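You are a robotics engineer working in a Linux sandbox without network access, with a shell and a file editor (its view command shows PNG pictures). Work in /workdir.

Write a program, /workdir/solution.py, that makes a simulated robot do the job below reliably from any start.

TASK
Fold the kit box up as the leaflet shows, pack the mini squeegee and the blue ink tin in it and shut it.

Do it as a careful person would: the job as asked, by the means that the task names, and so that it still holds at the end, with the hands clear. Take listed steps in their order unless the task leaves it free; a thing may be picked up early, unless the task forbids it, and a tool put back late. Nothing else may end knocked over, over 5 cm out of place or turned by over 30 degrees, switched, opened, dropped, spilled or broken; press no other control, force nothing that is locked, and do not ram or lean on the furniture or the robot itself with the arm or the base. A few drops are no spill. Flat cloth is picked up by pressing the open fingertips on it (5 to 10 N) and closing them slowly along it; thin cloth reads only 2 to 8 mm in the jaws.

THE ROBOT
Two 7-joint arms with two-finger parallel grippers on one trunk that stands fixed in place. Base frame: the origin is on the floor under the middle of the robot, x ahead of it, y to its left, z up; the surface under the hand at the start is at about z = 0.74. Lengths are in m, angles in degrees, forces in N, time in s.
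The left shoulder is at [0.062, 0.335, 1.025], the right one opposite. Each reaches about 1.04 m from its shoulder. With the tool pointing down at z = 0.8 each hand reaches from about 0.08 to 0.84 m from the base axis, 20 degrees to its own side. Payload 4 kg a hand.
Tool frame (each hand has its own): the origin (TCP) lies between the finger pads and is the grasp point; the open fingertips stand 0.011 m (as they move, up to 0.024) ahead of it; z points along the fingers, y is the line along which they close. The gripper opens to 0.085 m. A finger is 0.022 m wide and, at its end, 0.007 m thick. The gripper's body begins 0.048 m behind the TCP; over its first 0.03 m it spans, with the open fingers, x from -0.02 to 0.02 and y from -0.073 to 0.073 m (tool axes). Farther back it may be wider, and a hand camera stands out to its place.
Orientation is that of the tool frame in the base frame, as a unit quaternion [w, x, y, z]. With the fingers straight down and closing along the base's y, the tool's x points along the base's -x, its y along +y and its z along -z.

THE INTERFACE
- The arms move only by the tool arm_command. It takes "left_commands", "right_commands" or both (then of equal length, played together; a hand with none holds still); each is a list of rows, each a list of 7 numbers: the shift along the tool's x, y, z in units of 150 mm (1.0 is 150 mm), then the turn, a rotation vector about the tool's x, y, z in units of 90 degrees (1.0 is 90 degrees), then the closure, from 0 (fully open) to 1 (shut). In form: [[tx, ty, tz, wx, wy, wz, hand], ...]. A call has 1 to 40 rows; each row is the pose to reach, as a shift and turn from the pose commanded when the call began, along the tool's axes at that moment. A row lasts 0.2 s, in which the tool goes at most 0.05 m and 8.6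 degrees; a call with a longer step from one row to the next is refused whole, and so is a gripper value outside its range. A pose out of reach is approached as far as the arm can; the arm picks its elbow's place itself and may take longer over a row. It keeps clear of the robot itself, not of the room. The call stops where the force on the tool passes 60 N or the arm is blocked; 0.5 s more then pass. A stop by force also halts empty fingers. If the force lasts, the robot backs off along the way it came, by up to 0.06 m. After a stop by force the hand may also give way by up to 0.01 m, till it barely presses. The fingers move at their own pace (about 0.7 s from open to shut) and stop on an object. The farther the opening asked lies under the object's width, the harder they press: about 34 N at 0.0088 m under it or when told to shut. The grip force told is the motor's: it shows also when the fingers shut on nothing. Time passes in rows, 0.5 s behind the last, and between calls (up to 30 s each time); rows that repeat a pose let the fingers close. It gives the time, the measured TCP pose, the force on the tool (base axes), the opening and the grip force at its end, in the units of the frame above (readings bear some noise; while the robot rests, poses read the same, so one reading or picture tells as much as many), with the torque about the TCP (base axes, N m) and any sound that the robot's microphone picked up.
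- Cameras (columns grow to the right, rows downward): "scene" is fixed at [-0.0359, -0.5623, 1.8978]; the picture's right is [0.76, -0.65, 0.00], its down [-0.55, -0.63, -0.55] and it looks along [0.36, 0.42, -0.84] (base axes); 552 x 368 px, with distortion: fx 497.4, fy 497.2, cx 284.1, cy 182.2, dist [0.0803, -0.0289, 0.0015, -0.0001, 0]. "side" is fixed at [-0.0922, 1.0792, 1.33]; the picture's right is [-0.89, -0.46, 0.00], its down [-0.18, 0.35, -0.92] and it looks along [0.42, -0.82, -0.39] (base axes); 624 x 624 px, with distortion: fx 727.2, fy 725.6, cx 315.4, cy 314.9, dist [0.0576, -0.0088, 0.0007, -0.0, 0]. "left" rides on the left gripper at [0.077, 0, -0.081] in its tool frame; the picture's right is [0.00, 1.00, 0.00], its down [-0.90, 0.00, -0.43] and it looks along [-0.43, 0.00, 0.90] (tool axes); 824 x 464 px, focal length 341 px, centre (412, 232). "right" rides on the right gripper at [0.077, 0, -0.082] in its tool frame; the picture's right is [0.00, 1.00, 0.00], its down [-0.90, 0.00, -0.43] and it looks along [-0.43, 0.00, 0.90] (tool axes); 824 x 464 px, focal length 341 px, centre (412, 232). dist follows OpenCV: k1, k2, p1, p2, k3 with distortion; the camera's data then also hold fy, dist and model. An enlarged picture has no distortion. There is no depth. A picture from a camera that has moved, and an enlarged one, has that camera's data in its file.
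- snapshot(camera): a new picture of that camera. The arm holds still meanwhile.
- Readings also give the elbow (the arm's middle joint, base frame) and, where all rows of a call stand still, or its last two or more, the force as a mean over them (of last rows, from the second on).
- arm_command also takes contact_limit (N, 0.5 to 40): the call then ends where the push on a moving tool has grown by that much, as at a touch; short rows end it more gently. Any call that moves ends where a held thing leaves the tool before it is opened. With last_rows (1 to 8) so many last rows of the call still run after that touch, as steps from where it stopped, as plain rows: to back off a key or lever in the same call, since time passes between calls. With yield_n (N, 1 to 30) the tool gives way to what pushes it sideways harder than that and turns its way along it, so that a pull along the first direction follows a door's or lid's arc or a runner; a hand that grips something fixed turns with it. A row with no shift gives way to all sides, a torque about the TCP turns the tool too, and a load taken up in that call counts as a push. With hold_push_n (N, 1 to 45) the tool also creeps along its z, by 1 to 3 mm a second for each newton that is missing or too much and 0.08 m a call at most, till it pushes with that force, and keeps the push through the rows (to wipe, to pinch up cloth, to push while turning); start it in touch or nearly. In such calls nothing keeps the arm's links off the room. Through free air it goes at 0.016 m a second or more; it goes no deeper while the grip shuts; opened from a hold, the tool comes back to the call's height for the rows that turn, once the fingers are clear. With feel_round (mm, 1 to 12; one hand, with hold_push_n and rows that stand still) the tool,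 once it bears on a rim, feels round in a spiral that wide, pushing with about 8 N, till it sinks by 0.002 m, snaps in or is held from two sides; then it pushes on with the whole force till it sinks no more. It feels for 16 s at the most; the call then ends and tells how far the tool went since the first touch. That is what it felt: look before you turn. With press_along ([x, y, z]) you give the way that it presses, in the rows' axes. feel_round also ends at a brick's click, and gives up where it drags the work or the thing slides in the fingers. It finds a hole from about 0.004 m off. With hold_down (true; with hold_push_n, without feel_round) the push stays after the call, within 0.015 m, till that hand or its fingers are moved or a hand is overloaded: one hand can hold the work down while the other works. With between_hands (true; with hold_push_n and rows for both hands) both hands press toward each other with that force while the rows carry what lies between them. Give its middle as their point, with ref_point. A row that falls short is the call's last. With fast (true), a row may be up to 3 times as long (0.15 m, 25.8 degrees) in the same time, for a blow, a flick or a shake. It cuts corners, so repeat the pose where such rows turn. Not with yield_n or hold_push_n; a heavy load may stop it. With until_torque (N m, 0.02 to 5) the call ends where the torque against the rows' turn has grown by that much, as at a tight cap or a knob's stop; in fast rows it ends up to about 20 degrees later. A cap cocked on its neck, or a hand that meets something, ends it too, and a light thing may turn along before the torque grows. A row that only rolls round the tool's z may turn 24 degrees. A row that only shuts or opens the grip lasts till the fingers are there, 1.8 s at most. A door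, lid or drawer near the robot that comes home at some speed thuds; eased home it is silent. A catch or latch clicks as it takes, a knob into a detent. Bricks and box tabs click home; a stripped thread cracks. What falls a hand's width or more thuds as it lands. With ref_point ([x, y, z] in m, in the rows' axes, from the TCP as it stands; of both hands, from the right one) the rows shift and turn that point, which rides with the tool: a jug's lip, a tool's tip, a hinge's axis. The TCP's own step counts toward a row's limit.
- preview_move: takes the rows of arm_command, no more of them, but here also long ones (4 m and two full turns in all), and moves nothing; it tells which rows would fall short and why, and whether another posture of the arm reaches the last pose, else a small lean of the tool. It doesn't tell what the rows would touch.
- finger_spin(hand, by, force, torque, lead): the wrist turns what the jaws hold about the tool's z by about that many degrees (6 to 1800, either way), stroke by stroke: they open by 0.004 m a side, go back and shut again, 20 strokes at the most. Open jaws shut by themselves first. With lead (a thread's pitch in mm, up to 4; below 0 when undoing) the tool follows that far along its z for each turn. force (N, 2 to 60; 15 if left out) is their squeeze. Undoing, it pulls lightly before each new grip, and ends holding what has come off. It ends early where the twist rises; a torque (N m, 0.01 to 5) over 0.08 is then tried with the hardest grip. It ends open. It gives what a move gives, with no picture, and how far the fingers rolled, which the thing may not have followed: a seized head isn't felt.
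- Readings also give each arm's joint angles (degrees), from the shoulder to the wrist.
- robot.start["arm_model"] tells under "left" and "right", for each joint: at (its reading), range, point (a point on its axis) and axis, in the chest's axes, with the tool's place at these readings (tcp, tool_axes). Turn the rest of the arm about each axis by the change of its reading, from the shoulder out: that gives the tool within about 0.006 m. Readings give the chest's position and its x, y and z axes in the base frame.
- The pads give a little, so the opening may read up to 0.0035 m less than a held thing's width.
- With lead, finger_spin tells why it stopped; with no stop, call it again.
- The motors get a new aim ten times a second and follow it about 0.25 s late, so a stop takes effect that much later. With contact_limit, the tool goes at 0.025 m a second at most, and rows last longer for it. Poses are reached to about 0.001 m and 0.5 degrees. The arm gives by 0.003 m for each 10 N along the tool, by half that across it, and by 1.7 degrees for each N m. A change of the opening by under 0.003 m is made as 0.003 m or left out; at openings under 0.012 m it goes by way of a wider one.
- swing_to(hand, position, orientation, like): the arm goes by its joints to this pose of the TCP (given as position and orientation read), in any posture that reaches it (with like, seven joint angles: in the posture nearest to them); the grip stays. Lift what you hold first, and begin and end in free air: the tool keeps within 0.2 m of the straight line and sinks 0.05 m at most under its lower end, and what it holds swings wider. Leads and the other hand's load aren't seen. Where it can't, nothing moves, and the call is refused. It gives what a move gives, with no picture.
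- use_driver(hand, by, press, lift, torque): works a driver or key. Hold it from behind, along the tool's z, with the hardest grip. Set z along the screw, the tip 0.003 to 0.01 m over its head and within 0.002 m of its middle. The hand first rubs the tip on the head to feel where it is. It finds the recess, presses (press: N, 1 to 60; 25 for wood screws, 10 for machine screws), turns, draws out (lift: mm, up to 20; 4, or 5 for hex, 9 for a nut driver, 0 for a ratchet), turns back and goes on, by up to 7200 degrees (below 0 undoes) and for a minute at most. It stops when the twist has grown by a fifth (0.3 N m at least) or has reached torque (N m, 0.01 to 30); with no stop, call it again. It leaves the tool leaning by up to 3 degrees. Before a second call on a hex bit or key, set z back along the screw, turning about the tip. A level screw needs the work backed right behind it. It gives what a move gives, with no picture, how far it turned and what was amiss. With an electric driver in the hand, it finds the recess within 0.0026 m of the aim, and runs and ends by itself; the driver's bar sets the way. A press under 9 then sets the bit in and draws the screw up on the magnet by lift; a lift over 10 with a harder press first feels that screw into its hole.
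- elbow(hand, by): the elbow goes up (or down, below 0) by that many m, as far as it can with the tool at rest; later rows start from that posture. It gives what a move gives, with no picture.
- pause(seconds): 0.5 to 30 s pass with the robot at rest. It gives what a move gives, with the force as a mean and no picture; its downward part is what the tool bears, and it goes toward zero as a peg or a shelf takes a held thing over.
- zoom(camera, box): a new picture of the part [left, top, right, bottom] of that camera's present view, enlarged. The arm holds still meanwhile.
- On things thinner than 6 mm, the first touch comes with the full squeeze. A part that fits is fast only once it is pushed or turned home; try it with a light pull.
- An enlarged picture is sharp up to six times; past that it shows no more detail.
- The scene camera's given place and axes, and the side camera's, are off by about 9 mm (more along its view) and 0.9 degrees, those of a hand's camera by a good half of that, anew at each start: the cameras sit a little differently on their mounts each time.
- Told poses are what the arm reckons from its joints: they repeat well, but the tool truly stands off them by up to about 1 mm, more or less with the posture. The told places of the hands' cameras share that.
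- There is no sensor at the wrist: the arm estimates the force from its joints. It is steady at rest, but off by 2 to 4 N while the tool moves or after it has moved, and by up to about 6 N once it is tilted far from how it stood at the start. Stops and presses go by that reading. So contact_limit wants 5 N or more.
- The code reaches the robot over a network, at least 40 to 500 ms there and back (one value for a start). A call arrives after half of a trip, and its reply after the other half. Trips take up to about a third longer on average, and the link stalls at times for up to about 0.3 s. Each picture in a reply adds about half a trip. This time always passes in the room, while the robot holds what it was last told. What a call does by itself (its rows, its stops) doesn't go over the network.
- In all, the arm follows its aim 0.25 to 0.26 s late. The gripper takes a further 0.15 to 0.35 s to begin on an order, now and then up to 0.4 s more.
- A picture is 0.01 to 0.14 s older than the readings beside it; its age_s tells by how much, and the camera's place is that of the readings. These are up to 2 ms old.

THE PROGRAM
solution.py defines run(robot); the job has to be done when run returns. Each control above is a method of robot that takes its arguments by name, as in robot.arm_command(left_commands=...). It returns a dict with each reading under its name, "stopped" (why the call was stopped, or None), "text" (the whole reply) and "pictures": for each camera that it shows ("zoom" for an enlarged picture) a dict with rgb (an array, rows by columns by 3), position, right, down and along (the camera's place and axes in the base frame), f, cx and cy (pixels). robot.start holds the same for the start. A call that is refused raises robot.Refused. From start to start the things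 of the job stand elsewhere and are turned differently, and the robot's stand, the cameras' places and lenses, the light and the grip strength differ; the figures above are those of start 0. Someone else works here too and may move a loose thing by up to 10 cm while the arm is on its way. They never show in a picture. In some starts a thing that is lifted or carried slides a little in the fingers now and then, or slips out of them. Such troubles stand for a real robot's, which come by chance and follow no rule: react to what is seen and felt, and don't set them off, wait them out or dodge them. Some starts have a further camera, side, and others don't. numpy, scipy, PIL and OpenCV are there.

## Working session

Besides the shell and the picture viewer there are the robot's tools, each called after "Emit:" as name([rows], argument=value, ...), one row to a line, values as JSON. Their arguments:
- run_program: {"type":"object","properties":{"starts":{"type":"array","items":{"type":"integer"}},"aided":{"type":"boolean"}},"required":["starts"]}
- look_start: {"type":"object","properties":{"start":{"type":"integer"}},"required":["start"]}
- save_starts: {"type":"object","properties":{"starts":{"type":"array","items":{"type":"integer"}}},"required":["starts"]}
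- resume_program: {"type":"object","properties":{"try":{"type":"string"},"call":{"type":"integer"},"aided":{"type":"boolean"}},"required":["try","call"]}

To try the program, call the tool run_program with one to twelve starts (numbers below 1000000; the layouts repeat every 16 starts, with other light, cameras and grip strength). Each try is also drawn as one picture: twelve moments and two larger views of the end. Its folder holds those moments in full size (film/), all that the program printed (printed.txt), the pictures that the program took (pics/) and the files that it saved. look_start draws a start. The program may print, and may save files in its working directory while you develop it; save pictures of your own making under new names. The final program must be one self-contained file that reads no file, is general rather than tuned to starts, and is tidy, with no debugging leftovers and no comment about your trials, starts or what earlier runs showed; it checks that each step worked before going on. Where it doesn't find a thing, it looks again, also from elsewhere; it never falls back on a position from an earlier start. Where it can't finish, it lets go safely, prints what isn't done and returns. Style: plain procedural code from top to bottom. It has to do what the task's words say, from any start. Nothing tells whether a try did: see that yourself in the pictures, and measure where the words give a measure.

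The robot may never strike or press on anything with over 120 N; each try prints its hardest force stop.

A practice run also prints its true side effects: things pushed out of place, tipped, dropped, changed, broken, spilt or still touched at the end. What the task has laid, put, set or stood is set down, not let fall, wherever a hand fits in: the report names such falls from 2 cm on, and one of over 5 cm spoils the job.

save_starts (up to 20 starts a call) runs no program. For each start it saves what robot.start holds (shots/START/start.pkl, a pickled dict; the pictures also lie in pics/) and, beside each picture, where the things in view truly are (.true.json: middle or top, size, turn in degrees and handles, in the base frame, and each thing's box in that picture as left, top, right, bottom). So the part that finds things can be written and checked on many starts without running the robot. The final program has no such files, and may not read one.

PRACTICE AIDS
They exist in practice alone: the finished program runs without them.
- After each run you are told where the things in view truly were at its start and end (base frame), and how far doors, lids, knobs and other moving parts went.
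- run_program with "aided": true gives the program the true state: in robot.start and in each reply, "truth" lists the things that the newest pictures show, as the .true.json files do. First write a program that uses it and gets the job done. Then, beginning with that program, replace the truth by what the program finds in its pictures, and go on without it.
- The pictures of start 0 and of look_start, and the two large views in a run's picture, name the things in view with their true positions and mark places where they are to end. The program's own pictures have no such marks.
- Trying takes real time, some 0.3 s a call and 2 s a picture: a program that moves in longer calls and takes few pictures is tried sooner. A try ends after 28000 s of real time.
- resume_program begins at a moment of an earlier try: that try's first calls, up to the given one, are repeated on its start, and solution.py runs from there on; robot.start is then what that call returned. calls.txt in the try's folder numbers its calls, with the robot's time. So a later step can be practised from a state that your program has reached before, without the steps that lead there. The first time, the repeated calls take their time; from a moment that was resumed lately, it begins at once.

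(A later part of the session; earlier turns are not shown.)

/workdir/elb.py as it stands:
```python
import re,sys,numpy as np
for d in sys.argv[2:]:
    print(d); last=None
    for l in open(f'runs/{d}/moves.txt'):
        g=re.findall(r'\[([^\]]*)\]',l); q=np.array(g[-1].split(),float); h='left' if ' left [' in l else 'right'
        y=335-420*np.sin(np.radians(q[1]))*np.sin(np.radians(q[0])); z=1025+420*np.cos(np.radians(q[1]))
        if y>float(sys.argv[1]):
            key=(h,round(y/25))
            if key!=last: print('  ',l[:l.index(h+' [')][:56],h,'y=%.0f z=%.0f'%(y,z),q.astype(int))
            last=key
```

```bash
cd /workdir; cat src/p4_place.py src/p6_shut.py; cat build.py; cat src/dev.py
```

```text
# ---------------------------------------------------------------- finding things and making room

def look_from(hand, x, y, height):
    """A view from above, the camera on the hand's outer side."""
    travel({hand: upright(x, y, height, 90 if hand == 'left' else -90)})
    return look(hand)


def find_blank(views):
    for view in views:
        learn_card(view)
    if len(S.card) < 2:
        return False
    starts = [search_box(views, dict(x=460, y=150, yaw=0, mirror=mirror), 264, np.arange(-90, 90, 6))
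              for mirror in (1, -1)]
    fits = [fit_box(views, start, True) for start in starts]
    S.box, mounts = max(fits, key=lambda fit: np.subtract(*agreement(views, *fit)))
    return convincing(views, S.box, mounts)


def survey():
    """Find the blank, the items, the table's edge and what stands behind; calibrate both cameras."""
    travel({'left': upright(490, 380, 300, 90), 'right': upright(490, -350, 300, -90)})
    views = [look('left'), look('right'), look_from('right', 480, -70, 300)]
    if not find_blank(views):
        views += [look_from('left', 500, 560, 320), look_from('right', 460, 100, 320)]
        if not find_blank(views):
            raise GiveUp('the flat box is not to be seen')

    y = to_base([0, 58, 0])[1]
    close = []
    for spread, height, azimuth in ((210, 190, 0), (190, 140, 90)):
        travel({'left': upright(460, y + spread, height, azimuth),
                'right': upright(460, y - spread, height, -azimuth)}, 190)
        close += [look(hand) for hand in HANDS]
    S.box, S.mounts = fit_box(views + close, S.box, True)
    if not convincing(views + close, S.box):
        raise GiveUp('the flat box has not the shape that the leaflet shows')

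    bare, seen = map_table(views + close)
    S.edge = MAP_X[np.argmax(patches(bare, 5)[:, abs(MAP_Y - 100) < 400].mean(1) > 0.3)]
    end = MAP_Y[np.argmax(patches(bare, 5)[abs(MAP_X - S.edge - 250) < 150].mean(0) > 0.5)]
    for name in ITEMS:
        S.items[name] = sight(name, views + close, (480, -50), 480)
    for name in ITEMS:
        if S.items[name] is None:
            search_item(name)
    free = bare | (distance_from(footprint(S.box)) < 10)
    for name, item in S.items.items():
        free |= np.linalg.norm(MAP - item[:2], axis=2) < ITEMS[name][0] / 2 + 20
    S.room = distance_from(patches(~free, 9) | (MAP < [S.edge, end]).any(2))
    S.clearance = distance_from(patches(seen & ~free & (MAP > [S.edge + 300, end]).all(2), 9))


def work_place():
    """Between the arms, with room for a finger at the table's edge and for a hand at the leaflet."""
    blocked = (S.clearance[:, abs(MAP_Y - 40) < 200] == 0).any(1)
    behind = MAP_X[np.argmax(blocked)] if blocked.any() else MAP_X[-1]
    return {**S.box, 'x': max(S.edge + 175, min(behind - 205, 470)), 'y': 0, 'yaw': 0}


def slide_way(goal):
    """Places of the blank as it turns about its middle on its way to the goal."""
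    def middle(box):
        return (box_axes(box) @ [0, 58, 0])[:2] + [box['x'], box['y']]
    a, b = [np.r_[middle(box), box['yaw']] for box in (S.box, goal)]
    way = []
    for x, y, yaw in np.linspace(a, b, int(np.linalg.norm((b - a) * [1, 1, 4]) / 30) + 2):
        x, y = np.array([x, y]) - middle({**goal, 'x': 0, 'y': 0, 'yaw': yaw})
        way.append({**goal, 'x': x, 'y': y, 'yaw': yaw})
    return way


def make_room(boxes):
    """Set aside each item that lies where the blank or the fingers at its edges will be."""
    gap = distance_from(np.any([footprint(box) for box in boxes], 0))
    for name in (TIN, SQUEEGEE):
        radius = np.hypot(*ITEMS[name][:2]) / 2 if name == SQUEEGEE else ITEMS[name][0] / 2
        for attempt in range(5):
            if at_cell(gap, S.items[name]) > radius + 18:
                break
            if attempt == 4:
                raise GiveUp(f'the {name} stays in the way')
            pick_up(name, 30)
            reach = np.linalg.norm(MAP - shoulder('right'), axis=2)
            apart = np.linalg.norm(MAP - S.items[neighbour(name)][:2], axis=2)
            margin = np.min([gap - radius - 35, 10 * (S.room - radius - 35), S.clearance - 110,
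                             apart - 120, reach - 310, 590 - reach], 0)
            cost = np.linalg.norm(MAP - S.items[name][:2], axis=2) + 50 * np.maximum(0, -margin)
            spot = MAP[np.unravel_index(cost.argmin(), cost.shape)]
            put_down(name, spot, bearing('right', spot), 0, 30)


def slide_blank(goal):
    """Draw the flat blank to the work place under two fingertips that keep an even push.

    The fingertips creep over the card by a quarter of the way, and are set so as to cross no crease.
    """
    for attempt in range(6):
        off = np.array([S.box['x'] - goal['x'], S.box['y'] - goal['y'], 3 * S.box['yaw']])
        if np.linalg.norm(off) < 10 + 3 * attempt:
            return
        creep = np.clip(to_box(np.array([goal['x'], goal['y'], TABLE]))[1] / 4, -36, 36)
        grips = {S.front: np.array([0, -166 - creep / 2, 3]), S.rear: np.array([0, 222 - creep / 2, 3])}
        axes = {hand: reaching(hand, to_base(point)) @ aim(90 * np.sign(point[1])) for hand, point in grips.items()}
        travel({hand: pose(point + 110 * UP, axes[hand], 85) for hand, point in grips.items()})
        locate(S.rear)
        travel({hand: pose(point + 12 * UP, axes[hand]) for hand, point in grips.items()}, 100)
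        offsets = {}
        for hand, point in grips.items():
            touch(hand, pose(point - 10 * UP, axes[hand]))
            offsets[hand] = S.aim[hand][0] - to_base(point) - 3 * UP
        for box in [S.box] * 2 + slide_way(goal):
            try:
                move({hand: [(offsets[hand] + box_axes(box) @ point + [box['x'], box['y'], TABLE], axes[hand], 0)]
                      for hand, point in grips.items()}, 8)
            except GiveUp:
                break
            S.box = box
            for hand in grips:
                offsets[hand][2] -= np.clip((13 - force(hand)[2]) / 3.5, -3, 3)
        move({hand: [(tool(hand)[0] + 20 * UP, axes[hand], 0)] for hand in grips})
        travel({S.front: over_front(), S.rear: over_back()})
        locate(S.rear)
    raise GiveUp('the blank does not slide to the work place')


# ---------------------------------------------------------------- handling the items

def search_item(name):
    """Look for an item from above where it was last, then all over the table."""
    places = [(480, -200), (480, -400), (480, 0), (400, -100), (580, -300), (450, 150)]
    if S.items[name] is not None:
        places.insert(0, np.clip(S.items[name][:2] - [0, 40], [450, -450], [550, 150]))
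    stand_by('left')
    for x, y in places:
        found = sight(name, [look_from('right', x, y, 280)], (x, y + 100), 400)
        if found is not None:
            S.items[name] = found
            return
    raise GiveUp(f'the {name} is not to be seen')


def neighbour(name):
    return TIN if name == SQUEEGEE else SQUEEGEE


def openness(name):
    """Maps of the distance from standing card and from the other item."""
    item, size = S.items[neighbour(name)], np.array(ITEMS[neighbour(name)][:2])
    covered = (abs((MAP - item[:2]) @ turn(UP, item[2])[:2, :2]) < size / 2).all(2)
    return distance_from(footprint(S.box, 15)), distance_from(covered)


def jaw_room(name, middle, azimuth, spaces):
    """The room round the jaws; the box's walls stand high enough to meet the wider knuckles."""
    line = np.outer(np.linspace(-1, 1, 13), heading(azimuth + 90))
    return min(at_cell(space, middle[:2] + (ITEMS[name][1] / 2 + reach) * line) for space, reach in zip(spaces, (26, 15)))


def wrist_cost(item, azimuth):
    """How badly a turn of the right wrist suits its joint and the camera's distance from the leaflet."""
    twist = abs((azimuth - bearing('right', item) + 180) % 360 - 180)
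    return twist / 10 + max(0, twist - 130) + 2 * max(0, 55 - at_cell(S.clearance, item[:2] + 90 * heading(azimuth)))


def grasp_azimuths(name):
    return S.items[name][2] + np.array([0, 180]) if name == SQUEEGEE else S.box['yaw'] + np.arange(0, 360, 15)


def grasp(name, spaces):
    """The pose that puts the open fingertips low on both sides of an item, and the room that they have."""
    item, width = S.items[name], ITEMS[name][1]
    rooms = {azimuth: jaw_room(name, item, azimuth, spaces) for azimuth in grasp_azimuths(name)}
    azimuth = min(rooms, key=lambda azimuth: wrist_cost(item, azimuth) + 10 * max(0, 30 - rooms[azimuth]))
    axes = reaching('right', item) @ upright(0, 0, 0, azimuth)[1]
    floor = 3 * (at_cell(distance_from(footprint(S.box)), item) < 1)
    tip = np.r_[item[:2], TABLE + floor + 4 + 0.4 * width * abs(axes[2, 1])]
    return tip - tip_length(width) * axes[:, 2], axes, width + np.clip(rooms[azimuth], 14, 26), rooms[azimuth]


def draw_clear(name, spaces):
    """Draw an item that leaves no room for the jaws into the open, under the shut fingertips."""
    hand, item = 'right', S.items[name]

    def merit(way):
        spot = item[:2] + way[0] * heading(way[1])
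        gap = min(at_cell(space, spot) for space in (*spaces, S.room)) - ITEMS[name][1] / 2
        room = max(jaw_room(name, spot, azimuth, spaces) for azimuth in grasp_azimuths(name))
        return min(room, 3 * gap, 26) - way[0] / 10

    def at(distance, height):
        return upright(*(item[:2] + (7 + distance) * heading(away)), height, azimuth, 0)

    far, away = max(((far, away) for far in range(10, 56, 5) for away in range(0, 360, 10)), key=merit)
    azimuth = min(away, away + 180, key=lambda azimuth: wrist_cost(item, azimuth))
    travel({hand: at(0, 60)})
    touch(hand, at(0, 8), 6, 4)
    height = fingertip(hand)[2]
    move({hand: [at(0, height)] * 3 + [at(far + 2, height)]}, 4, hold_push_n=9)
    move({hand: [shifted(hand, 90)]})
    S.items[name] = item + np.r_[far * heading(away), 0]


def pick_up(name, lift):
    """Grip an item across its width with the right hand and raise it."""
    hand, width, spaces, blocked = 'right', ITEMS[name][1], openness(name), 0
    for _ in range(12):
        item = S.items[name]
        if np.linalg.norm(S.aim['left'][0][:2] - item[:2]) < 380:
            stand_by('left')
        position, axes, wide, _ = grasp(name, spaces)
        travel({hand: (position + 90 * UP, axes, wide)})
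        seen = sight(name, [look(hand)], item, 170)
        if seen is None:
            search_item(name)
            continue
        S.items[name] = seen
        if np.linalg.norm(seen[:2] - item[:2]) > 15 or name == SQUEEGEE and abs(sin(seen[2] - item[2])) > 0.2:
            continue
        position, axes, wide, room = grasp(name, spaces)
        if room < 14 or blocked > 1:
            draw_clear(name, spaces)
            blocked = 0
            continue
        travel({hand: (position + 22 * UP, axes, wide)}, 90)
        if touch(hand, (position, axes, wide), 8, 4):
            blocked += 1
        else:
            move({hand: [shifted(hand, 0, width - 10)]})
            S.load = name if abs(opening(hand) - width) < 7 else None
            if S.load and not move({hand: [shifted(hand, lift)]}, 20) and abs(opening(hand) - width) < 7:
                return
            S.load = None
        move({hand: [shifted(hand, 0, wide)]})
        move({hand: [shifted(hand, 90)]})
    raise GiveUp(f'the {name} does not stay in the jaws')


def put_down(name, spot, azimuth, floor, height):
    """Carry the held item to a spot, set it down, and see where it lies. False if it slipped out."""
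    hand, width = 'right', ITEMS[name][1]
    position, axes, _ = upright(*spot, floor + 4, azimuth, width)
    above = (height - floor) * UP
    lost = move({hand: way_over(hand, (position + above, axes, width - 10), height)}, 25, 6) or opening(hand) < width - 7
    if not lost:
        held = sight(name, [look(hand)], spot, 100, height)
        if held is not None and np.linalg.norm(held[:2] - spot) < 35:
            position[:2] += spot - held[:2]
        lost = move({hand: [(position + above, axes, width - 10), (position + 16 * UP, axes, width - 10)]}, 15)
    if not lost:
        touch(hand, (position - 6 * UP, axes, width - 10), 6, 3)
        lost = opening(hand) < width - 7
    S.load = None
    S.items[name] = np.r_[tool(hand)[0][:2], azimuth]
    move({hand: [shifted(hand, 0, width + 12)]})
    move({hand: [shifted(hand, TABLE + 135 - S.aim[hand][0][2])]}, 25)
    seen = sight(name, [look(hand)], S.items[name], 170, floor)
    if seen is None:
        search_item(name)
    else:
        S.items[name] = seen
    return not lost


# ---------------------------------------------------------------- packing and shutting

def lies_well(name):
    """Whether an item lies inside the box, clear of where the wings and the flap come down."""
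    item = S.items[name]
    u, v, _ = to_box(np.r_[item[:2], TABLE])
    slant = item[2] - S.box['yaw']
    half_u, half_v = (26, 26) if name == TIN else (45 * abs(cos(slant)) + 21 * abs(sin(slant)),
                                                   45 * abs(sin(slant)) + 21 * abs(cos(slant)))
    return abs(u) + half_u < 74 and (5 if name == SQUEEGEE else -56) < v - half_v and v + half_v < 60


def look_into_box():
    travel({'right': over_front() if S.front == 'right' else over_back()})
    locate('right')


def pack(name, v, azimuth):
    for _ in range(5):
        pick_up(name, 75)
        set_down = put_down(name, to_base([0, v, 0])[:2], S.box['yaw'] + azimuth, 3, 75)
        look_into_box()
        if set_down and lies_well(name):
            return
    raise GiveUp(f'the {name} does not come to lie in the box')


def pack_items():
    stand_by('left')
    look_into_box()
    pack(SQUEEGEE, 31, 0)
    pack(TIN, -24, 90)


def lid_point(back, lid, distance, behind=1.5):
    """A point of the lid, with the back wall and the lid bent by these angles."""
    slope = back + lid
    return np.array([0, 71.6 + 58 * cos(back) + distance * cos(slope) + behind * sin(slope),
                     1.5 + 58 * sin(back) + distance * sin(slope) - behind * cos(slope)])


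def lid_pose(point, lean=4, width=85, depth=0, back=0):
    return pose(point, aim(0, 0, lean), width, (0, 1), depth, back)


def lift_lid():
    """Drag the lid's end up by friction, then lay the finger under it."""
    hand = S.rear
    travel({hand: lid_pose((0, 312, 24))}, 200 if S.box.get('lid') else 130)
    move({hand: [lid_pose((0, 262.6 + 50 * cos(a), 50 * sin(a) - 15)) for a in range(45, 86, 10)]
          + [lid_pose((0, 266, 30)), lid_pose((0, 266, 8))]}, 7)
    touch(hand, lid_pose((0, 266, -10)), 14, 2)
    floor = fingertip(hand, 85, (0, 1))[2] - 0.3
    move({hand: [lid_pose((0, 266, floor)), lid_pose((0, 256, floor))]}, 4)
    edge = fingertip(hand, 85, (0, 1))[1] - 264.1
    lag = np.clip((8.1 + edge) * 9 / max(force(hand)[1], 1), 6, 11)
    move({hand: [lid_pose((0, 129.6 + edge + (134.5 - lag) * cos(a), floor + 134.5 * sin(a))) for a in range(0, 25, 3)]}, 8)
    end = fingertip(hand, 85, (0, 1)) * [0, 1, 1] + 2 * UP
    move({hand: [lid_pose(end - push * np.array([0, cos(24), sin(24)]), lean, back=2)
                 for lean, push in ((18, 3), (32, 3), (46, 4), (60, 7))]}, 6, 6)
    move({hand: [lid_pose(lid_point(*place), 60) for place in ((5, 24, 118), (12, 25, 110))]}, 6, 6)
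    S.box.update({'back': 18, 'lid': 25})


def swing_lid():
    """One finger pushes the lid over while the other passes the flap and tucks it in."""
    hand, width = S.rear, 62

    def tuck(back, lid, flap):
        slope = back + lid + flap
        point = lid_point(back, lid, 133, 0) + [0, 28 * cos(slope) + 1.5 * sin(slope), 28 * sin(slope) - 1.5 * cos(slope)]
        lean = 180 - back - lid - np.degrees(np.arcsin((28 * sin(flap) - 1.5 * cos(flap) + 1.5) / width))
        return pose(point, aim(0, 0, lean), width, (0, -1))

    backs = np.linspace(S.box['back'], 90, 9)
    lids = np.maximum(np.interp(backs, [20, 45, 70, 90], [25, 28, 32, 38]), min(S.box['lid'], 57))
    move({hand: [lid_pose(lid_point(back, lid, 109), 60) for back, lid in (*zip(backs, lids), (90, 57))]}, 8)
    move({hand: [lid_pose(lid_point(90, 57, 93), 50, narrower) for narrower in (85, 80, 74, 68, width, width)]}, 8)
    move({hand: [lid_pose(lid_point(90, 57, 93), 16, width)]})
    for stage in (((90, 57, 55), (88, 59, 70), (86, 61, 85)), ((84, 63, 100), (84, 63, 118)),
                  ((85, 69, 120), (86, 76, 120), (86, 80, 118))):
        move({hand: [tuck(*angles) for angles in stage]}, 5, 4)
    hinge = lid_point(88, 78, 0)
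    distance = (fingertip(hand, width, (0, 1)) - hinge) @ (lid_point(88, 78, 1) - hinge)
    move({hand: [lid_pose(lid_point(88, 78, distance), lean, width + wider)
                 for lean, wider in ((-7, 5), (0, 10), (25, 10))]}, 5, 5)
    move({hand: [lid_pose(lid_point(90, lid, distance - 6.5), 20, width + 10, 6.5) for lid in (78, 82, 86, 89, 91.5)]}, 3)
    wait(12)
    move({hand: [shifted(hand, 10)]}, 3)
    move({hand: [shifted(hand, 190)]}, 20)


def inspect_lid():
    """From the side, with both hands off the box, find how the back wall, lid and flap stand."""
    travel({S.rear: pose((-130, 20, 230), aim(180, -10), 85)}, 250)
    travel({S.front: pose((0, -260, 130), aim(-90), 85)})
    wait(5)
    view = look(S.rear)
    kind = np.where(kinds(view) > 0, 1, -1.0 * (view['light'] > 42))
    stances = [{'back': 90, 'lid': 90, 'flap': 88}] + [
        {'back': back, 'lid': lid, 'flap': flap}
        for back in range(0, 91, 10) for lid in range(0, 81, 10) for flap in (-20, 20, 60)]
    S.box.update(max(stances, key=lambda stance: kind[silhouette(view, {**S.box, **stance}) > 0].sum()))
    locate(S.rear)


def shut_lid():
    travel({S.front: over_front(), S.rear: over_back()})
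    for _ in range(4):
        hold(S.front, (58, -68, 60), aim(0, 0, -72), 0, 35, (0, -1), 6.5)
        if S.box.get('back', 0) + S.box.get('lid', 0) < 30:
            lift_lid()
        else:
            travel({S.rear: lid_pose(lid_point(S.box['back'], S.box['lid'], 109) + [0, 110, 0], 60)}, 250)
        swing_lid()
        inspect_lid()
        if S.box['back'] + S.box['lid'] > 174:
            return
    raise GiveUp('the lid does not stay shut')


def clear_hands():
    """Set down what is still held, let go of the card and take both hands up and away."""
    if S.load:
        touch('right', shifted('right', TABLE + 18 - S.aim['right'][0][2]), 6, 4)
        move({'right': [shifted('right', 0, ITEMS[S.load][1] + 12)]})
    for hand in HANDS:
        if hand not in S.pressing and opening(hand) < 20:
            move({hand: [shifted(hand, 0, 25)]})
        stand_by(hand)


def prepare():
    survey()
    S.front, S.rear = ('right', 'left') if S.box['mirror'] > 0 else ('left', 'right')
    goal = work_place()
    make_room(slide_way(goal))
    slide_blank(goal)


STEPS = (('finding the things and making room', prepare), ('raising the sides', raise_sides),
         ('folding the ears in', fold_ears), ('locking the front wall', fold_front),
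         ('raising the wings', raise_wings), ('raising the flap', raise_flap),
         ('packing the squeegee and the tin', pack_items), ('shutting the lid', shut_lid))


def run(robot):
    S.robot, S.reply, S.clicks, S.load, S.edge = robot, robot.start, 0, None, 0
    S.aim = {hand: (*tool(hand), 85) for hand in HANDS}
    S.mounts = {hand: np.zeros(6) for hand in HANDS}
    S.pressing, S.card, S.items = {}, {}, {}
    for number, (_, step) in enumerate(STEPS):
        try:
            step()
        except (GiveUp, robot.Refused) as trouble:
            print(f'Stopped: {trouble}. Not done:', '; '.join(what for what, _ in STEPS[number:]) + '.')
            break
    else:
        print('The box is folded, packed and shut.')
    try:
        clear_hands()
    except (GiveUp, robot.Refused) as trouble:
        print(f'The hands could not be taken fully away: {trouble}.')
"""build.py [final | LAST | RUN START FIRST LAST]"""
import sys,glob,pickle,zlib,base64
code=''.join(open(f).read() for f in sorted(glob.glob('src/p[0-9]_*.py')))
a=sys.argv[1:]
if a!=['final']:
    first,last,state,call=0,99,'',0
    if len(a)==1: last=int(a[0])
    if len(a)==4:
        first,last=int(a[2]),int(a[3]); d='runs/%03d_start%s'%(int(a[0]),a[1])
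        call,st=pickle.load(open(f'{d}/state{first}.pkl','rb')); state=base64.b64encode(zlib.compress(pickle.dumps(st),9)).decode(); print('resume',d[5:],'call',call)
    code+=open('src/dev.py').read()+f'FIRST, LAST, CALL0 = {first}, {last}, {call}\nSTATE = "{state}"\n'
open('solution.py','w').write(code); compile(code,'solution.py','exec')
import os
if os.environ.get('X'): open('solution.py','a').write(open(os.environ['X']).read())


# ================================================================ development only
import pickle, zlib, base64, sys, traceback
np.set_printoptions(suppress=True, precision=1, linewidth=220)
_LOG = open('log.txt', 'w'); _CALLS = open('moves.txt', 'w'); _T = {}; _SEEN = {}; _N = [0]; _V = []
def log(*a): print('%3d t=%.0f' % (_N[0], S.reply['t']), *a, file=_LOG, flush=True)
class _Robot:
    def __init__(s, r): s.r = r; s.start = r.start; s.Refused = r.Refused
    def __getattr__(s, name):
        def call(**kw):
            r = getattr(s.r, name)(**kw); _N[0] += 1
            if r.get('truth') is not None and name in ('snapshot', 'zoom'):
                x = r['truth']; _T.clear(); _T.update({y['name']: y for y in (x['things'] if isinstance(x, dict) else x)})
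                _V.append((_N[0], kw['camera']))
            if name == 'elbow': print(_N[0], r['t'], 'elbow', kw['hand'], '[0]', np.round(r[kw['hand'] + '_joint angles']).astype(int), file=_CALLS, flush=True)
            if name == 'arm_command':
                f = sys._getframe(1); who = []
                while f and len(who) < 6: who.append('%s:%d' % (f.f_code.co_name, f.f_lineno)); f = f.f_back
                who = ' '.join(w for w in who if w.split(':')[0] not in ('move', 'run', '_run', '<module>', 'go', 'prepare', '_run_code'))[:44]
                ex = [l.replace('out of reach, approached as far as the arm can','OOR')[:150] for l in r['text'].split('\n') if l and not l.startswith(('t:', 'left_', 'right_', 'chest', 'left joints allow', 'right joints allow', 'stops so far')) and 'by as much as was asked' not in l and 'left the tool' not in l]
                if ex: log('>>', who, ex)
                for h in HANDS:
                    if h + '_commands' in kw:
                        p = 1000 * np.array(r[h + '_position']); ok = hasattr(S, 'box')
                        print(_N[0], r['t'], who, h, to_box(p) if ok else p, box_axes(S.box).T @ r[h + '_contact_force'] if ok else '', round(1000 * r[h + '_gripper_width'], 1), np.round(r[h + '_joint angles']).astype(int), (r['stopped'] or '')[-0:50], file=_CALLS, flush=True)
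            return r
        return call
def _true_name(n):
    lr = lambda s: 'left' if s * S.box['mirror'] < 0 else 'right'
    if isinstance(n, str): return 'kit box ' + dict(front='front wall', top='wall top', inner='inner wall', back='back wall', lid='lid', flap='lid flap', base='')[n]
    return 'kit box ' + {'side': '%s side' % lr(n[1]), 'wing': '%s lid wing' % lr(n[1]), 'ear': '%s %s ear' % (lr(n[1]), 'back' if n[-1] > 0 else 'front')}[n[0]]
def _short(n): return n if isinstance(n, str) else n[0][0] + ''.join('+' if k > 0 else '-' for k in n[1:])
def compare(tag):
    out = []
    piv = {'': (0, 0), ' left side': (-86.4, 0), ' right side': (86.4, 0), ' front wall': (0, -71.6), ' back wall': (0, 71.6)}
    if abs(_T.get('kit box back wall', {}).get('now', 9)) < 2:
        piv[' lid'] = (0, 129.6)
        if abs(_T.get('kit box lid', {}).get('now', 9)) < 2: piv.update({' lid flap': (0, 262.6), ' left lid wing': (-82, 196.3), ' right lid wing': (82, 196.3)})
    A = [(np.array(_T['kit box' + n]['pivot' if n else 'centre'][:2]) * 1000, q) for n, q in piv.items() if 'kit box' + n in _T]
    if len(A) >= 3:
        Q = np.array([q for _, q in A], float); A = np.array([a for a, _ in A]); a = A - A.mean(0); q = Q - Q.mean(0)
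        yaw = np.degrees(np.arctan2((q[:, 0] * a[:, 1] - q[:, 1] * a[:, 0]).sum(), (q * a).sum())); c = A.mean(0) - turn(UP, yaw)[:2, :2] @ Q.mean(0)
        out.append('err %.1f %.1f %.1f' % (S.box['x'] - c[0], S.box['y'] - c[1], (S.box['yaw'] - yaw + 90) % 180 - 90))
    for n in PANELS:
        t = _T.get(_true_name(n), {}).get('now'); e = S.box.get(n, 0); old = _SEEN.get(n, (0, 0))
        if abs(e - old[0]) > 2.5 or t is not None and abs(t - old[1]) > 2.5:
            out.append('%s=%.0f/%s' % (_short(n), e, '?' if t is None else '%.0f' % t)); _SEEN[n] = (e, old[1] if t is None else t)
    log(tag, '(%.1f %.1f %.1f)' % (S.box['x'], S.box['y'], S.box['yaw']), *out)
def _state(): return {k: (np.uint8(np.clip(v, 0, 255)) if k in ('room', 'clearance') else v) for k, v in vars(S).items() if k not in ('robot', 'reply')}
_locate, _sight, _survey, _look, _run = locate, sight, survey, look, run
_LAST = []; _PICS = []; _EXP = [None]
def look(hand):
    v = _look(hand); _LAST[:] = [v]; _PICS.append((_N[0], hand, pickle.dumps((getattr(S, 'box', None), S.mounts, S.card)), dict(_T), _EXP[0]))
    pickle.dump(_PICS, open('looks.pkl', 'wb')); return v
def locate(hand, expected=None):
    _EXP[0] = expected; _locate(hand, expected); v = _LAST[0]; _EXP[0] = None; compare('%-12s %s' % (sys._getframe(1).f_code.co_name, '%d/%d' % agreement([v], S.box))); return v
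def sight(name, views, around, span, floor=0):
    r = _sight(name, views, around, span, floor); t = _T.get(name)
    log('sight', name[-3:], sys._getframe(1).f_code.co_name, r, '' if t is None or r is None else 'err %s z=%.0f tilt=%s' % (np.r_[r[:2] - 1000 * np.array(t['centre'][:2]), (name != TIN) * ((r[2] - t['yaw'] + 90) % 180 - 90)], 1000 * t['centre'][2] - 740, t.get('tilt')))
    return r
def survey():
    _survey(); compare('survey'); log('edge', S.edge, 'work', work_place()['x'], 'mirror', S.box['mirror'], S.mounts)
    cv2.imwrite('map.png', np.hstack([np.uint8(np.clip(m * 2, 0, 255))[::-1, ::-1] for m in (S.room, S.clearance)]))
def _wrap(k, step):
    def go():
        if k < FIRST or k > LAST: return
        if k == FIRST and STATE:
            vars(S).update(pickle.loads(zlib.decompress(base64.b64decode(STATE)))); S.room = S.room.astype(float); S.clearance = S.clearance.astype(float)
            if isinstance(S.pressing, set): S.pressing = {h: 35 for h in S.pressing}
        pickle.dump((_N[0], _state()), open('state%d.pkl' % k, 'wb')); log('STEP', k, step.__name__)
        step()
        pickle.dump((_N[0], _state()), open('state%d.pkl' % (k + 1), 'wb'))
    return go
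STEPS = tuple((w, _wrap(k, s)) for k, (w, s) in enumerate(STEPS))
def run(robot):
    _N[0] = CALL0
    try: _run(_Robot(robot))
    except Exception: traceback.print_exc(file=sys.stdout); raise
    log('END clicks', S.clicks)
def film(names, shots):
    """pictures after each move made inside the named functions"""
    global move
    inner = move
    def move(*a, **k):
        r = inner(*a, **k); f = sys._getframe(1); who = f.f_code.co_name
        if who in names:
            for c in shots:
                c = getattr(S, c, c)
                if c in HANDS: p = S.robot.snapshot(camera=c)['pictures'][c]
                else:
                    cam = S.robot.start['pictures'].get(c) or _CAMS[c]; d = np.c_[cam['right'], cam['down'], cam['along']].T @ (to_base(np.array(_FOCUS[:3], float)) / 1000 - cam['position'])
                    x, y, h = cam['cx'] + cam['f'] * d[0] / d[2], cam['cy'] + cam['f'] * d[1] / d[2], cam['f'] * _FOCUS[3] / 1000 / d[2]
                    p = S.robot.zoom(camera=c, box=[int(max(0, x - h)), int(max(0, y - .8 * h)), int(x + h), int(y + .8 * h)])['pictures']['zoom']
                cv2.imwrite('f_%s_%03d_%s%d.png' % (c, _N[0], who, f.f_lineno), p['rgb'][..., ::-1])
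            log(who, f.f_lineno, *['%s=%.0f' % (_short(n), _T[_true_name(n)]['now']) for n in PANELS if 'now' in _T.get(_true_name(n), {}) and n in _WATCH])
        return r
```

```bash
cd /workdir; python3 build.py 99; cat show.sh
```

```text
#!/bin/bash
# show.sh RUN : short logs
for d in runs/$1_start*; do echo "== $d: $(tail -2 $d/printed.txt | cut -c1-150)"; cut -c1-200 $d/log.txt | sed 's/(1 is at the shoulder)//' | awk '/OOR/{n++; if(n>4) next} {print}' | grep -v " hold  \|STEP\|${2:-zzzz}"; python3 elb.py 520 ${d#runs/} | tail -n +2; done
```

Emit:
run_program(starts=[47,26,1,6], aided=true)

```text
start 47: the program ran to its end; ended at 790 s after 330 calls; force stops 0; side effects: none; picture: runs/070_start47/film.png
truly, at the start (base frame, m): kit box middle [0.607, 0.122, 0.741], turned 20.0 degrees; mini squeegee middle [0.403, -0.041, 0.748], turned 41.0 degrees; kit box inside top [0.606, 0.123, 0.743], turned 20.0 degrees; blue ink tin middle [0.539, -0.19, 0.748], turned -159.0 degrees; kit box left lid wing middle [0.442, 0.274, 0.741], turned to 0.0 degrees (shut 90.0, open 0.0); kit box left back ear middle [0.465, 0.174, 0.741], turned to 0.0 degrees (shut 90.0, open 0.0); kit box lid middle [0.54, 0.306, 0.741], turned to 0.0 degrees (shut 90.0, open 0.0); kit box back wall middle [0.573, 0.216, 0.741], turned to -0.0 degrees (shut 90.0, open 0.0); kit box lid flap middle [0.51, 0.392, 0.741], turned to -0.0 degrees (shut 90.0, open 0.0); kit box left side middle [0.498, 0.082, 0.741], turned to -0.0 degrees (shut 90.0, open 0.0); kit box right lid wing middle [0.637, 0.345, 0.741], turned to 0.0 degrees (shut 90.0, open 0.0); kit box right back ear middle [0.683, 0.253, 0.741], turned to 0.0 degrees (shut 90.0, open 0.0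); kit box left front ear middle [0.531, -0.009, 0.741], turned to -0.0 degrees (shut 90.0, open 0.0); kit box right side middle [0.716, 0.161, 0.741], turned to -0.0 degrees (shut 90.0, open 0.0); kit box inner wall middle [0.663, -0.034, 0.741], turned to -0.0 degrees (shut 90.0, open 0.0); kit box front wall middle [0.641, 0.027, 0.741], turned to -0.0 degrees (shut 90.0, open 0.0)
truly, at the end (base frame, m): kit box middle [0.515, 0.009, 0.741], turned 2.0 degrees; mini squeegee middle [0.516, 0.039, 0.751], turned 2.0 degrees; kit box inside top [0.515, 0.01, 0.743], turned 2.0 degrees; blue ink tin middle [0.517, -0.014, 0.751], turned -93.0 degrees; kit box back wall middle [0.512, 0.081, 0.771], turned to 87.8 degrees (shut 90.0, open 0.0); kit box left back ear middle [0.455, 0.075, 0.771], turned to 89.5 degrees (shut 90.0, open 0.0); kit box wall top middle [0.517, -0.06, 0.8], turned to 88.1 degrees (shut 90.0, open 0.0); kit box right back ear middle [0.57, 0.079, 0.771], turned to 89.5 degrees (shut 90.0, open 0.0); kit box front wall middle [0.517, -0.063, 0.771], turned to 89.6 degrees (shut 90.0, open 0.0); kit box left front ear middle [0.46, -0.062, 0.771], turned to 89.6 degrees (shut 90.0, open 0.0); kit box inner wall middle [0.517, -0.057, 0.771], turned to 92.3 degrees (shut 90.0, open 0.0); kit box lid flap middle [0.517, -0.052, 0.775], turned to 86.3 degrees (shut 90.0, open 0.0); kit box right front ear middle [0.574, -0.058, 0.771], turned to 89.6 degrees (shut 90.0, open 0.0)
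truly, parts that move: kit box left lid wing turns from 90 (shut) to 0 (open) degrees: 0 at the start, 0 to 160.8 on the way, 94.8 at the end; kit box left back ear turns from 90 (shut) to 0 (open) degrees: 0 at the start, -72.8 to 145.6 on the way, 89.5 at the end; kit box lid turns from 90 (shut) to 0 (open) degrees: 0 at the start, -0.4 to 92.4 on the way, 92.3 at the end; kit box back wall turns from 90 (shut) to 0 (open) degrees: -0 at the start, -0.2 to 90.4 on the way, 87.8 at the end; kit box lid flap turns from 90 (shut) to 0 (open) degrees: -0 at the start, -0 to 113.1 on the way, 86.3 at the end; kit box left side turns from 90 (shut) to 0 (open) degrees: -0 at the start, -0 to 159.3 on the way, 89.8 at the end; kit box right lid wing turns from 90 (shut) to 0 (open) degrees: 0 at the start, 0 to 159.2 on the way, 93.8 at the end; kit box right back ear turns from 90 (shut) to 0 (open) degrees: 0 at the start, -74.1 to 147 on the way, 89.5 at the end
The box is folded, packed and shut.

start 26: the program ran to its end; ended at 741 s after 322 calls; force stops 0; side effects: none; picture: runs/070_start26/film.png
truly, at the start (base frame, m): kit box middle [0.485, 0.15, 0.741], turned 5.0 degrees; mini squeegee middle [0.617, -0.245, 0.748], turned 107.0 degrees; kit box inside top [0.485, 0.152, 0.743], turned 5.0 degrees; blue ink tin middle [0.493, -0.103, 0.748], turned -163.0 degrees; kit box back wall middle [0.477, 0.251, 0.741], turned to -0.0 degrees (shut 90.0, open 0.0); kit box right side middle [0.601, 0.16, 0.741], turned to -0.0 degrees (shut 90.0, open 0.0); kit box right back ear middle [0.592, 0.258, 0.741], turned to 0.0 degrees (shut 90.0, open 0.0); kit box left side middle [0.37, 0.14, 0.741], turned to -0.0 degrees (shut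 90.0, open 0.0); kit box front wall middle [0.494, 0.05, 0.741], turned to -0.0 degrees (shut 90.0, open 0.0); kit box left back ear middle [0.362, 0.238, 0.741], turned to 0.0 degrees (shut 90.0, open 0.0); kit box lid middle [0.468, 0.346, 0.741], turned to 0.0 degrees (shut 90.0, open 0.0); kit box right front ear middle [0.609, 0.063, 0.741], turned to -0.0 degrees (shut 90.0, open 0.0); kit box right lid wing middle [0.572, 0.358, 0.741], turned to 0.0 degrees (shut 90.0, open 0.0); kit box wall top middle [0.497, 0.018, 0.741], turned to -0.0 degrees (shut 90.0, open 0.0); kit box inner wall middle [0.5, -0.014, 0.741], turned to -0.0 degrees (shut 90.0, open 0.0); kit box left front ear middle [0.379, 0.043, 0.741], turned to -0.0 degrees (shut 90.0, open 0.0)
truly, at the end (base frame, m): kit box middle [0.507, 0.013, 0.741], turned 0.0 degrees; mini squeegee middle [0.506, 0.045, 0.751], turned -180.0 degrees; kit box inside top [0.507, 0.015, 0.743], turned 0.0 degrees; blue ink tin middle [0.507, -0.006, 0.751], turned -113.0 degrees; box leaflet middle [0.828, 0.29, 0.873], turned -82.0 degrees; kit box back wall middle [0.506, 0.086, 0.771], turned to 87.9 degrees (shut 90.0, open 0.0); kit box left back ear middle [0.449, 0.081, 0.77], turned to 89.5 degrees (shut 90.0, open 0.0); kit box right back ear middle [0.563, 0.082, 0.77], turned to 89.5 degrees (shut 90.0, open 0.0); kit box wall top middle [0.507, -0.055, 0.799], turned to 91.2 degrees (shut 90.0, open 0.0); kit box front wall middle [0.507, -0.058, 0.771], turned to 89.5 degrees (shut 90.0, open 0.0); kit box left front ear middle [0.45, -0.055, 0.77], turned to 89.6 degrees (shut 90.0, open 0.0); kit box inner wall middle [0.507, -0.051, 0.771], turned to 88.2 degrees (shut 90.0, open 0.0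); kit box lid flap middle [0.507, -0.047, 0.773], turned to 86.7 degrees (shut 90.0, open 0.0); kit box right front ear middle [0.564, -0.055, 0.77], turned to 89.6 degrees (shut 90.0, open 0.0); kit box lid middle [0.507, 0.02, 0.798], turned to 93.0 degrees (shut 90.0, open 0.0)
truly, parts that move: kit box back wall turns from 90 (shut) to 0 (open) degrees: -0 at the start, -0.2 to 90.4 on the way, 87.9 at the end; kit box right side turns from 90 (shut) to 0 (open) degrees: -0 at the start, -0 to 159.4 on the way, 90.1 at the end; kit box right back ear turns from 90 (shut) to 0 (open) degrees: 0 at the start, -73.2 to 146.6 on the way, 89.5 at the end; kit box left side turns from 90 (shut) to 0 (open) degrees: -0 at the start, -0 to 157 on the way, 90 at the end; kit box front wall turns from 90 (shut) to 0 (open) degrees: -0 at the start, -0 to 90.4 on the way, 89.5 at the end; kit box left back ear turns from 90 (shut) to 0 (open) degrees: 0 at the start, -65.4 to 145.8 on the way, 89.5 at the end; kit box lid turns from 90 (shut) to 0 (open) degrees: 0 at the start, -0.4 to 93.1 on the way, 93 at the end; kit box right front ear turns from 90 (shut) to 0 (open) degrees: -0 at the start, -73.2 to 145.8 on the way, 89.6 at the end
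The box is folded, packed and shut.

start 1: the program ran to its end; ended at 746 s after 305 calls; force stops 0; side effects: none; picture: runs/070_start1/film.png
truly, at the start (base frame, m): kit box middle [0.473, 0.141, 0.741], turned -177.0 degrees; mini squeegee middle [0.422, -0.268, 0.748], turned -22.0 degrees; kit box inside top [0.473, 0.14, 0.743], turned -177.0 degrees; blue ink tin middle [0.354, -0.185, 0.748], turned 89.0 degrees; kit box front wall middle [0.468, 0.242, 0.741], turned to -0.0 degrees (shut 90.0, open 0.0); kit box wall top middle [0.467, 0.274, 0.741], turned to -0.0 degrees (shut 90.0, open 0.0); kit box left front ear middle [0.584, 0.244, 0.741], turned to -0.0 degrees (shut 90.0, open 0.0); kit box inner wall middle [0.465, 0.306, 0.741], turned to -0.0 degrees (shut 90.0, open 0.0); kit box left side middle [0.588, 0.147, 0.741], turned to -0.0 degrees (shut 90.0, open 0.0); kit box right front ear middle [0.353, 0.234, 0.741], turned to -0.0 degrees (shut 90.0, open 0.0); kit box lid flap middle [0.486, -0.145, 0.741], turned to -0.0 degrees (shut 90.0, open 0.0); kit box right side middle [0.357, 0.136, 0.741], turned to -0.0 degrees (shut 90.0, open 0.0); box leaflet middle [0.727, 0.074, 0.873], turned -89.0 degrees; kit box back wall middle [0.477, 0.041, 0.741], turned to -0.0 degrees (shut 90.0, open 0.0); kit box right lid wing middle [0.378, -0.063, 0.741], turned to 0.0 degrees (shut 90.0, open 0.0); kit box left back ear middle [0.593, 0.049, 0.741], turned to 0.0 degrees (shut 90.0, open 0.0)
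truly, at the end (base frame, m): kit box middle [0.434, 0.004, 0.741], turned -179.0 degrees; mini squeegee middle [0.438, -0.028, 0.751], turned 0.0 degrees; kit box inside top [0.434, 0.002, 0.743], turned -179.0 degrees; blue ink tin middle [0.438, 0.032, 0.751], turned -177.0 degrees; lid middle [0.78, -0.5, 0.821], turned -85.0 degrees; empty teal ink tub middle [0.78, -0.5, 0.781], turned -85.0 degrees; kit box wall top middle [0.433, 0.072, 0.799], turned to 90.8 degrees (shut 90.0, open 0.0); kit box front wall middle [0.433, 0.076, 0.771], turned to 89.5 degrees (shut 90.0, open 0.0); kit box left front ear middle [0.49, 0.073, 0.771], turned to 89.6 degrees (shut 90.0, open 0.0); kit box back wall middle [0.435, -0.069, 0.771], turned to 87.9 degrees (shut 90.0, open 0.0); kit box inner wall middle [0.433, 0.069, 0.771], turned to 88.5 degrees (shut 90.0, open 0.0); kit box left back ear middle [0.492, -0.064, 0.771], turned to 89.5 degrees (shut 90.0, open 0.0); kit box lid flap middle [0.433, 0.064, 0.771], turned to 86.2 degrees (shut 90.0, open 0.0); kit box right front ear middle [0.376, 0.072, 0.771], turned to 89.6 degrees (shut 90.0, open 0.0); kit box right back ear middle [0.378, -0.065, 0.771], turned to 89.5 degrees (shut 90.0, open 0.0)
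truly, parts that move: kit box front wall turns from 90 (shut) to 0 (open) degrees: -0 at the start, -0.1 to 90.5 on the way, 89.5 at the end; kit box wall top turns from 90 (shut) to 0 (open) degrees: -0 at the start, -0.2 to 97.4 on the way, 90.8 at the end; kit box left front ear turns from 90 (shut) to 0 (open) degrees: -0 at the start, -73.3 to 146.3 on the way, 89.6 at the end; kit box inner wall turns from 90 (shut) to 0 (open) degrees: -0 at the start, -1.1 to 100.3 on the way, 88.5 at the end; kit box left side turns from 90 (shut) to 0 (open) degrees: -0 at the start, -0 to 159.5 on the way, 89.9 at the end; kit box right front ear turns from 90 (shut) to 0 (open) degrees: -0 at the start, -71.4 to 146.8 on the way, 89.6 at the end; kit box lid flap turns from 90 (shut) to 0 (open) degrees: -0 at the start, -0 to 114.6 on the way, 86.2 at the end; kit box right side turns from 90 (shut) to 0 (open) degrees: -0 at the start, -0 to 158.9 on the way, 89.9 at the end
The box is folded, packed and shut.

start 6: the program ran to its end; ended at 810 s after 355 calls; force stops 0; side effects: none; picture: runs/070_start6/film.png
truly, at the start (base frame, m): kit box middle [0.435, 0.26, 0.741], turned 140.0 degrees; mini squeegee middle [0.245, -0.172, 0.748], turned -110.0 degrees; kit box inside top [0.434, 0.259, 0.743], turned 140.0 degrees; blue ink tin middle [0.381, -0.071, 0.748], turned 98.0 degrees; kit box inner wall middle [0.541, 0.387, 0.741], turned to -0.0 degrees (shut 90.0, open 0.0); kit box right front ear middle [0.409, 0.409, 0.741], turned to -0.0 degrees (shut 90.0, open 0.0); kit box wall top middle [0.521, 0.362, 0.741], turned to -0.0 degrees (shut 90.0, open 0.0); kit box front wall middle [0.5, 0.338, 0.741], turned to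 -0.0 degrees (shut 90.0, open 0.0); kit box right side middle [0.346, 0.335, 0.741], turned to -0.0 degrees (shut 90.0, open 0.0); kit box left lid wing middle [0.386, 0.041, 0.741], turned to 0.0 degrees (shut 90.0, open 0.0); kit box left front ear middle [0.586, 0.261, 0.741], turned to -0.0 degrees (shut 90.0, open 0.0); kit box left back ear middle [0.46, 0.111, 0.741], turned to 0.0 degrees (shut 90.0, open 0.0); kit box left side middle [0.523, 0.186, 0.741], turned to -0.0 degrees (shut 90.0, open 0.0); kit box right back ear middle [0.284, 0.26, 0.741], turned to 0.0 degrees (shut 90.0, open 0.0); box leaflet middle [0.744, 0.209, 0.873], turned -90.0 degrees; kit box back wall middle [0.37, 0.183, 0.741], turned to -0.0 degrees (shut 90.0, open 0.0)
truly, at the end (base frame, m): kit box middle [0.451, 0.008, 0.741], turned 178.0 degrees; mini squeegee middle [0.45, -0.023, 0.751], turned 177.0 degrees; kit box inside top [0.451, 0.006, 0.743], turned 178.0 degrees; blue ink tin middle [0.452, 0.034, 0.751], turned 146.0 degrees; lid middle [0.78, -0.4, 0.821], turned -85.0 degrees; empty teal ink tub middle [0.78, -0.4, 0.781], turned -85.0 degrees; box leaflet middle [0.744, 0.209, 0.873], turned -90.0 degrees; kit box wall top middle [0.454, 0.076, 0.799], turned to 93.0 degrees (shut 90.0, open 0.0); kit box front wall middle [0.454, 0.08, 0.771], turned to 89.5 degrees (shut 90.0, open 0.0); kit box left front ear middle [0.511, 0.074, 0.771], turned to 89.6 degrees (shut 90.0, open 0.0); kit box inner wall middle [0.454, 0.073, 0.771], turned to 86.3 degrees (shut 90.0, open 0.0); kit box right front ear middle [0.397, 0.079, 0.771], turned to 89.6 degrees (shut 90.0, open 0.0); kit box lid flap middle [0.454, 0.068, 0.772], turned to 86.5 degrees (shut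 90.0, open 0.0); kit box back wall middle [0.448, -0.065, 0.771], turned to 87.9 degrees (shut 90.0, open 0.0); kit box left back ear middle [0.505, -0.063, 0.771], turned to 89.5 degrees (shut 90.0, open 0.0); kit box right back ear middle [0.391, -0.058, 0.771], turned to 89.5 degrees (shut 90.0, open 0.0)
truly, parts that move: kit box inner wall turns from 90 (shut) to 0 (open) degrees: -0 at the start, -0 to 117.9 on the way, 86.3 at the end; kit box right front ear turns from 90 (shut) to 0 (open) degrees: -0 at the start, -72.7 to 146.4 on the way, 89.6 at the end; kit box wall top turns from 90 (shut) to 0 (open) degrees: -0 at the start, -0.3 to 94.9 on the way, 93 at the end; kit box front wall turns from 90 (shut) to 0 (open) degrees: -0 at the start, -0.1 to 90.5 on the way, 89.5 at the end; kit box right side turns from 90 (shut) to 0 (open) degrees: -0 at the start, -0 to 159.3 on the way, 89.8 at the end; kit box left lid wing turns from 90 (shut) to 0 (open) degrees: 0 at the start, 0 to 160.4 on the way, 94 at the end; kit box left front ear turns from 90 (shut) to 0 (open) degrees: -0 at the start, -76.2 to 146.1 on the way, 89.6 at the end; kit box left back ear turns from 90 (shut) to 0 (open) degrees: 0 at the start, -76.1 to 147.9 on the way, 89.5 at the end
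The box is folded, packed and shut.
```

```bash
cd /workdir; for d in runs/070_start*; do echo "== $d"; grep -E "fold_ear|>>" $d/log.txt | grep -v "click\|OOR" | cut -c1-150 | head -14; done; python3 build.py final; wc -l solution.py; python3 -m pyflakes solution.py 2>&1 | head; grep -n "open(\|pickle\|truth" solution.py
```

```text
== runs/070_start1
106 t=214 STEP 2 fold_ears
112 t=240 fold_ear     120/1 (433.9 5.5 0.3) err 1.3 -0.2 -0.1 s+=92/91 e++=85/87
118 t=266 fold_ear     125/0 (434.2 4.9 0.2) err 1.0 -0.4 0.1 s-=88/87 e-+=86/86
136 t=319 fold_ear     111/0 (434.0 5.9 0.4) err 0.7 -0.7 0.1 e--=-41/-40 e+-=85/87
142 t=344 fold_ear     107/0 (434.8 6.3 0.4) err 1.2 -0.6 -0.0 s-=90/90 e--=85/87
== runs/070_start26
108 t=209 STEP 2 fold_ears
114 t=234 fold_ear     129/0 (504.0 11.7 0.6) err -1.2 -0.4 -0.1 s+=88/88 e++=86/87
120 t=259 fold_ear     126/0 (504.0 11.9 0.6) err -1.3 -0.6 -0.2 s-=89/88 e-+=86/87
139 t=310 fold_ear     99/2 (505.1 12.0 0.5) err -0.8 0.8 -0.0 e+-=86/87
145 t=336 fold_ear     97/0 (505.7 11.4 0.4) err -0.7 0.6 -0.1 e--=85/87
== runs/070_start47
120 t=232 STEP 2 fold_ears
126 t=258 fold_ear     130/0 (512.2 6.7 2.3) err -0.1 0.1 0.1 e--=-42/-41 s+=88/88 e++=85/87
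132 t=283 fold_ear     110/0 (512.7 6.3 2.3) err 0.0 -1.1 0.1 s-=89/88 e-+=86/87
150 t=334 fold_ear     114/0 (513.8 5.4 2.1) err 0.3 0.0 0.1 e+-=85/87
156 t=359 fold_ear     115/0 (515.0 4.6 1.8) err 1.0 -0.4 -0.1 e--=86/86
== runs/070_start6
118 t=236 STEP 2 fold_ears
124 t=261 fold_ear     123/1 (446.0 9.5 -2.4) err 0.1 -0.1 -0.1 s+=92/91 e++=86/88
130 t=286 fold_ear     120/0 (446.1 9.3 -2.4) err -0.0 -0.0 -0.1 s-=91/90 e-+=86/88
148 t=337 fold_ear     114/0 (445.9 9.9 -2.2) err -0.5 -0.9 -0.1 e+-=85/87
154 t=362 fold_ear     75/0 (445.9 10.3 -2.1) err -0.7 -1.0 -0.1 e--=86/86
1266 solution.py
python3.13: No module named pyflakes
```

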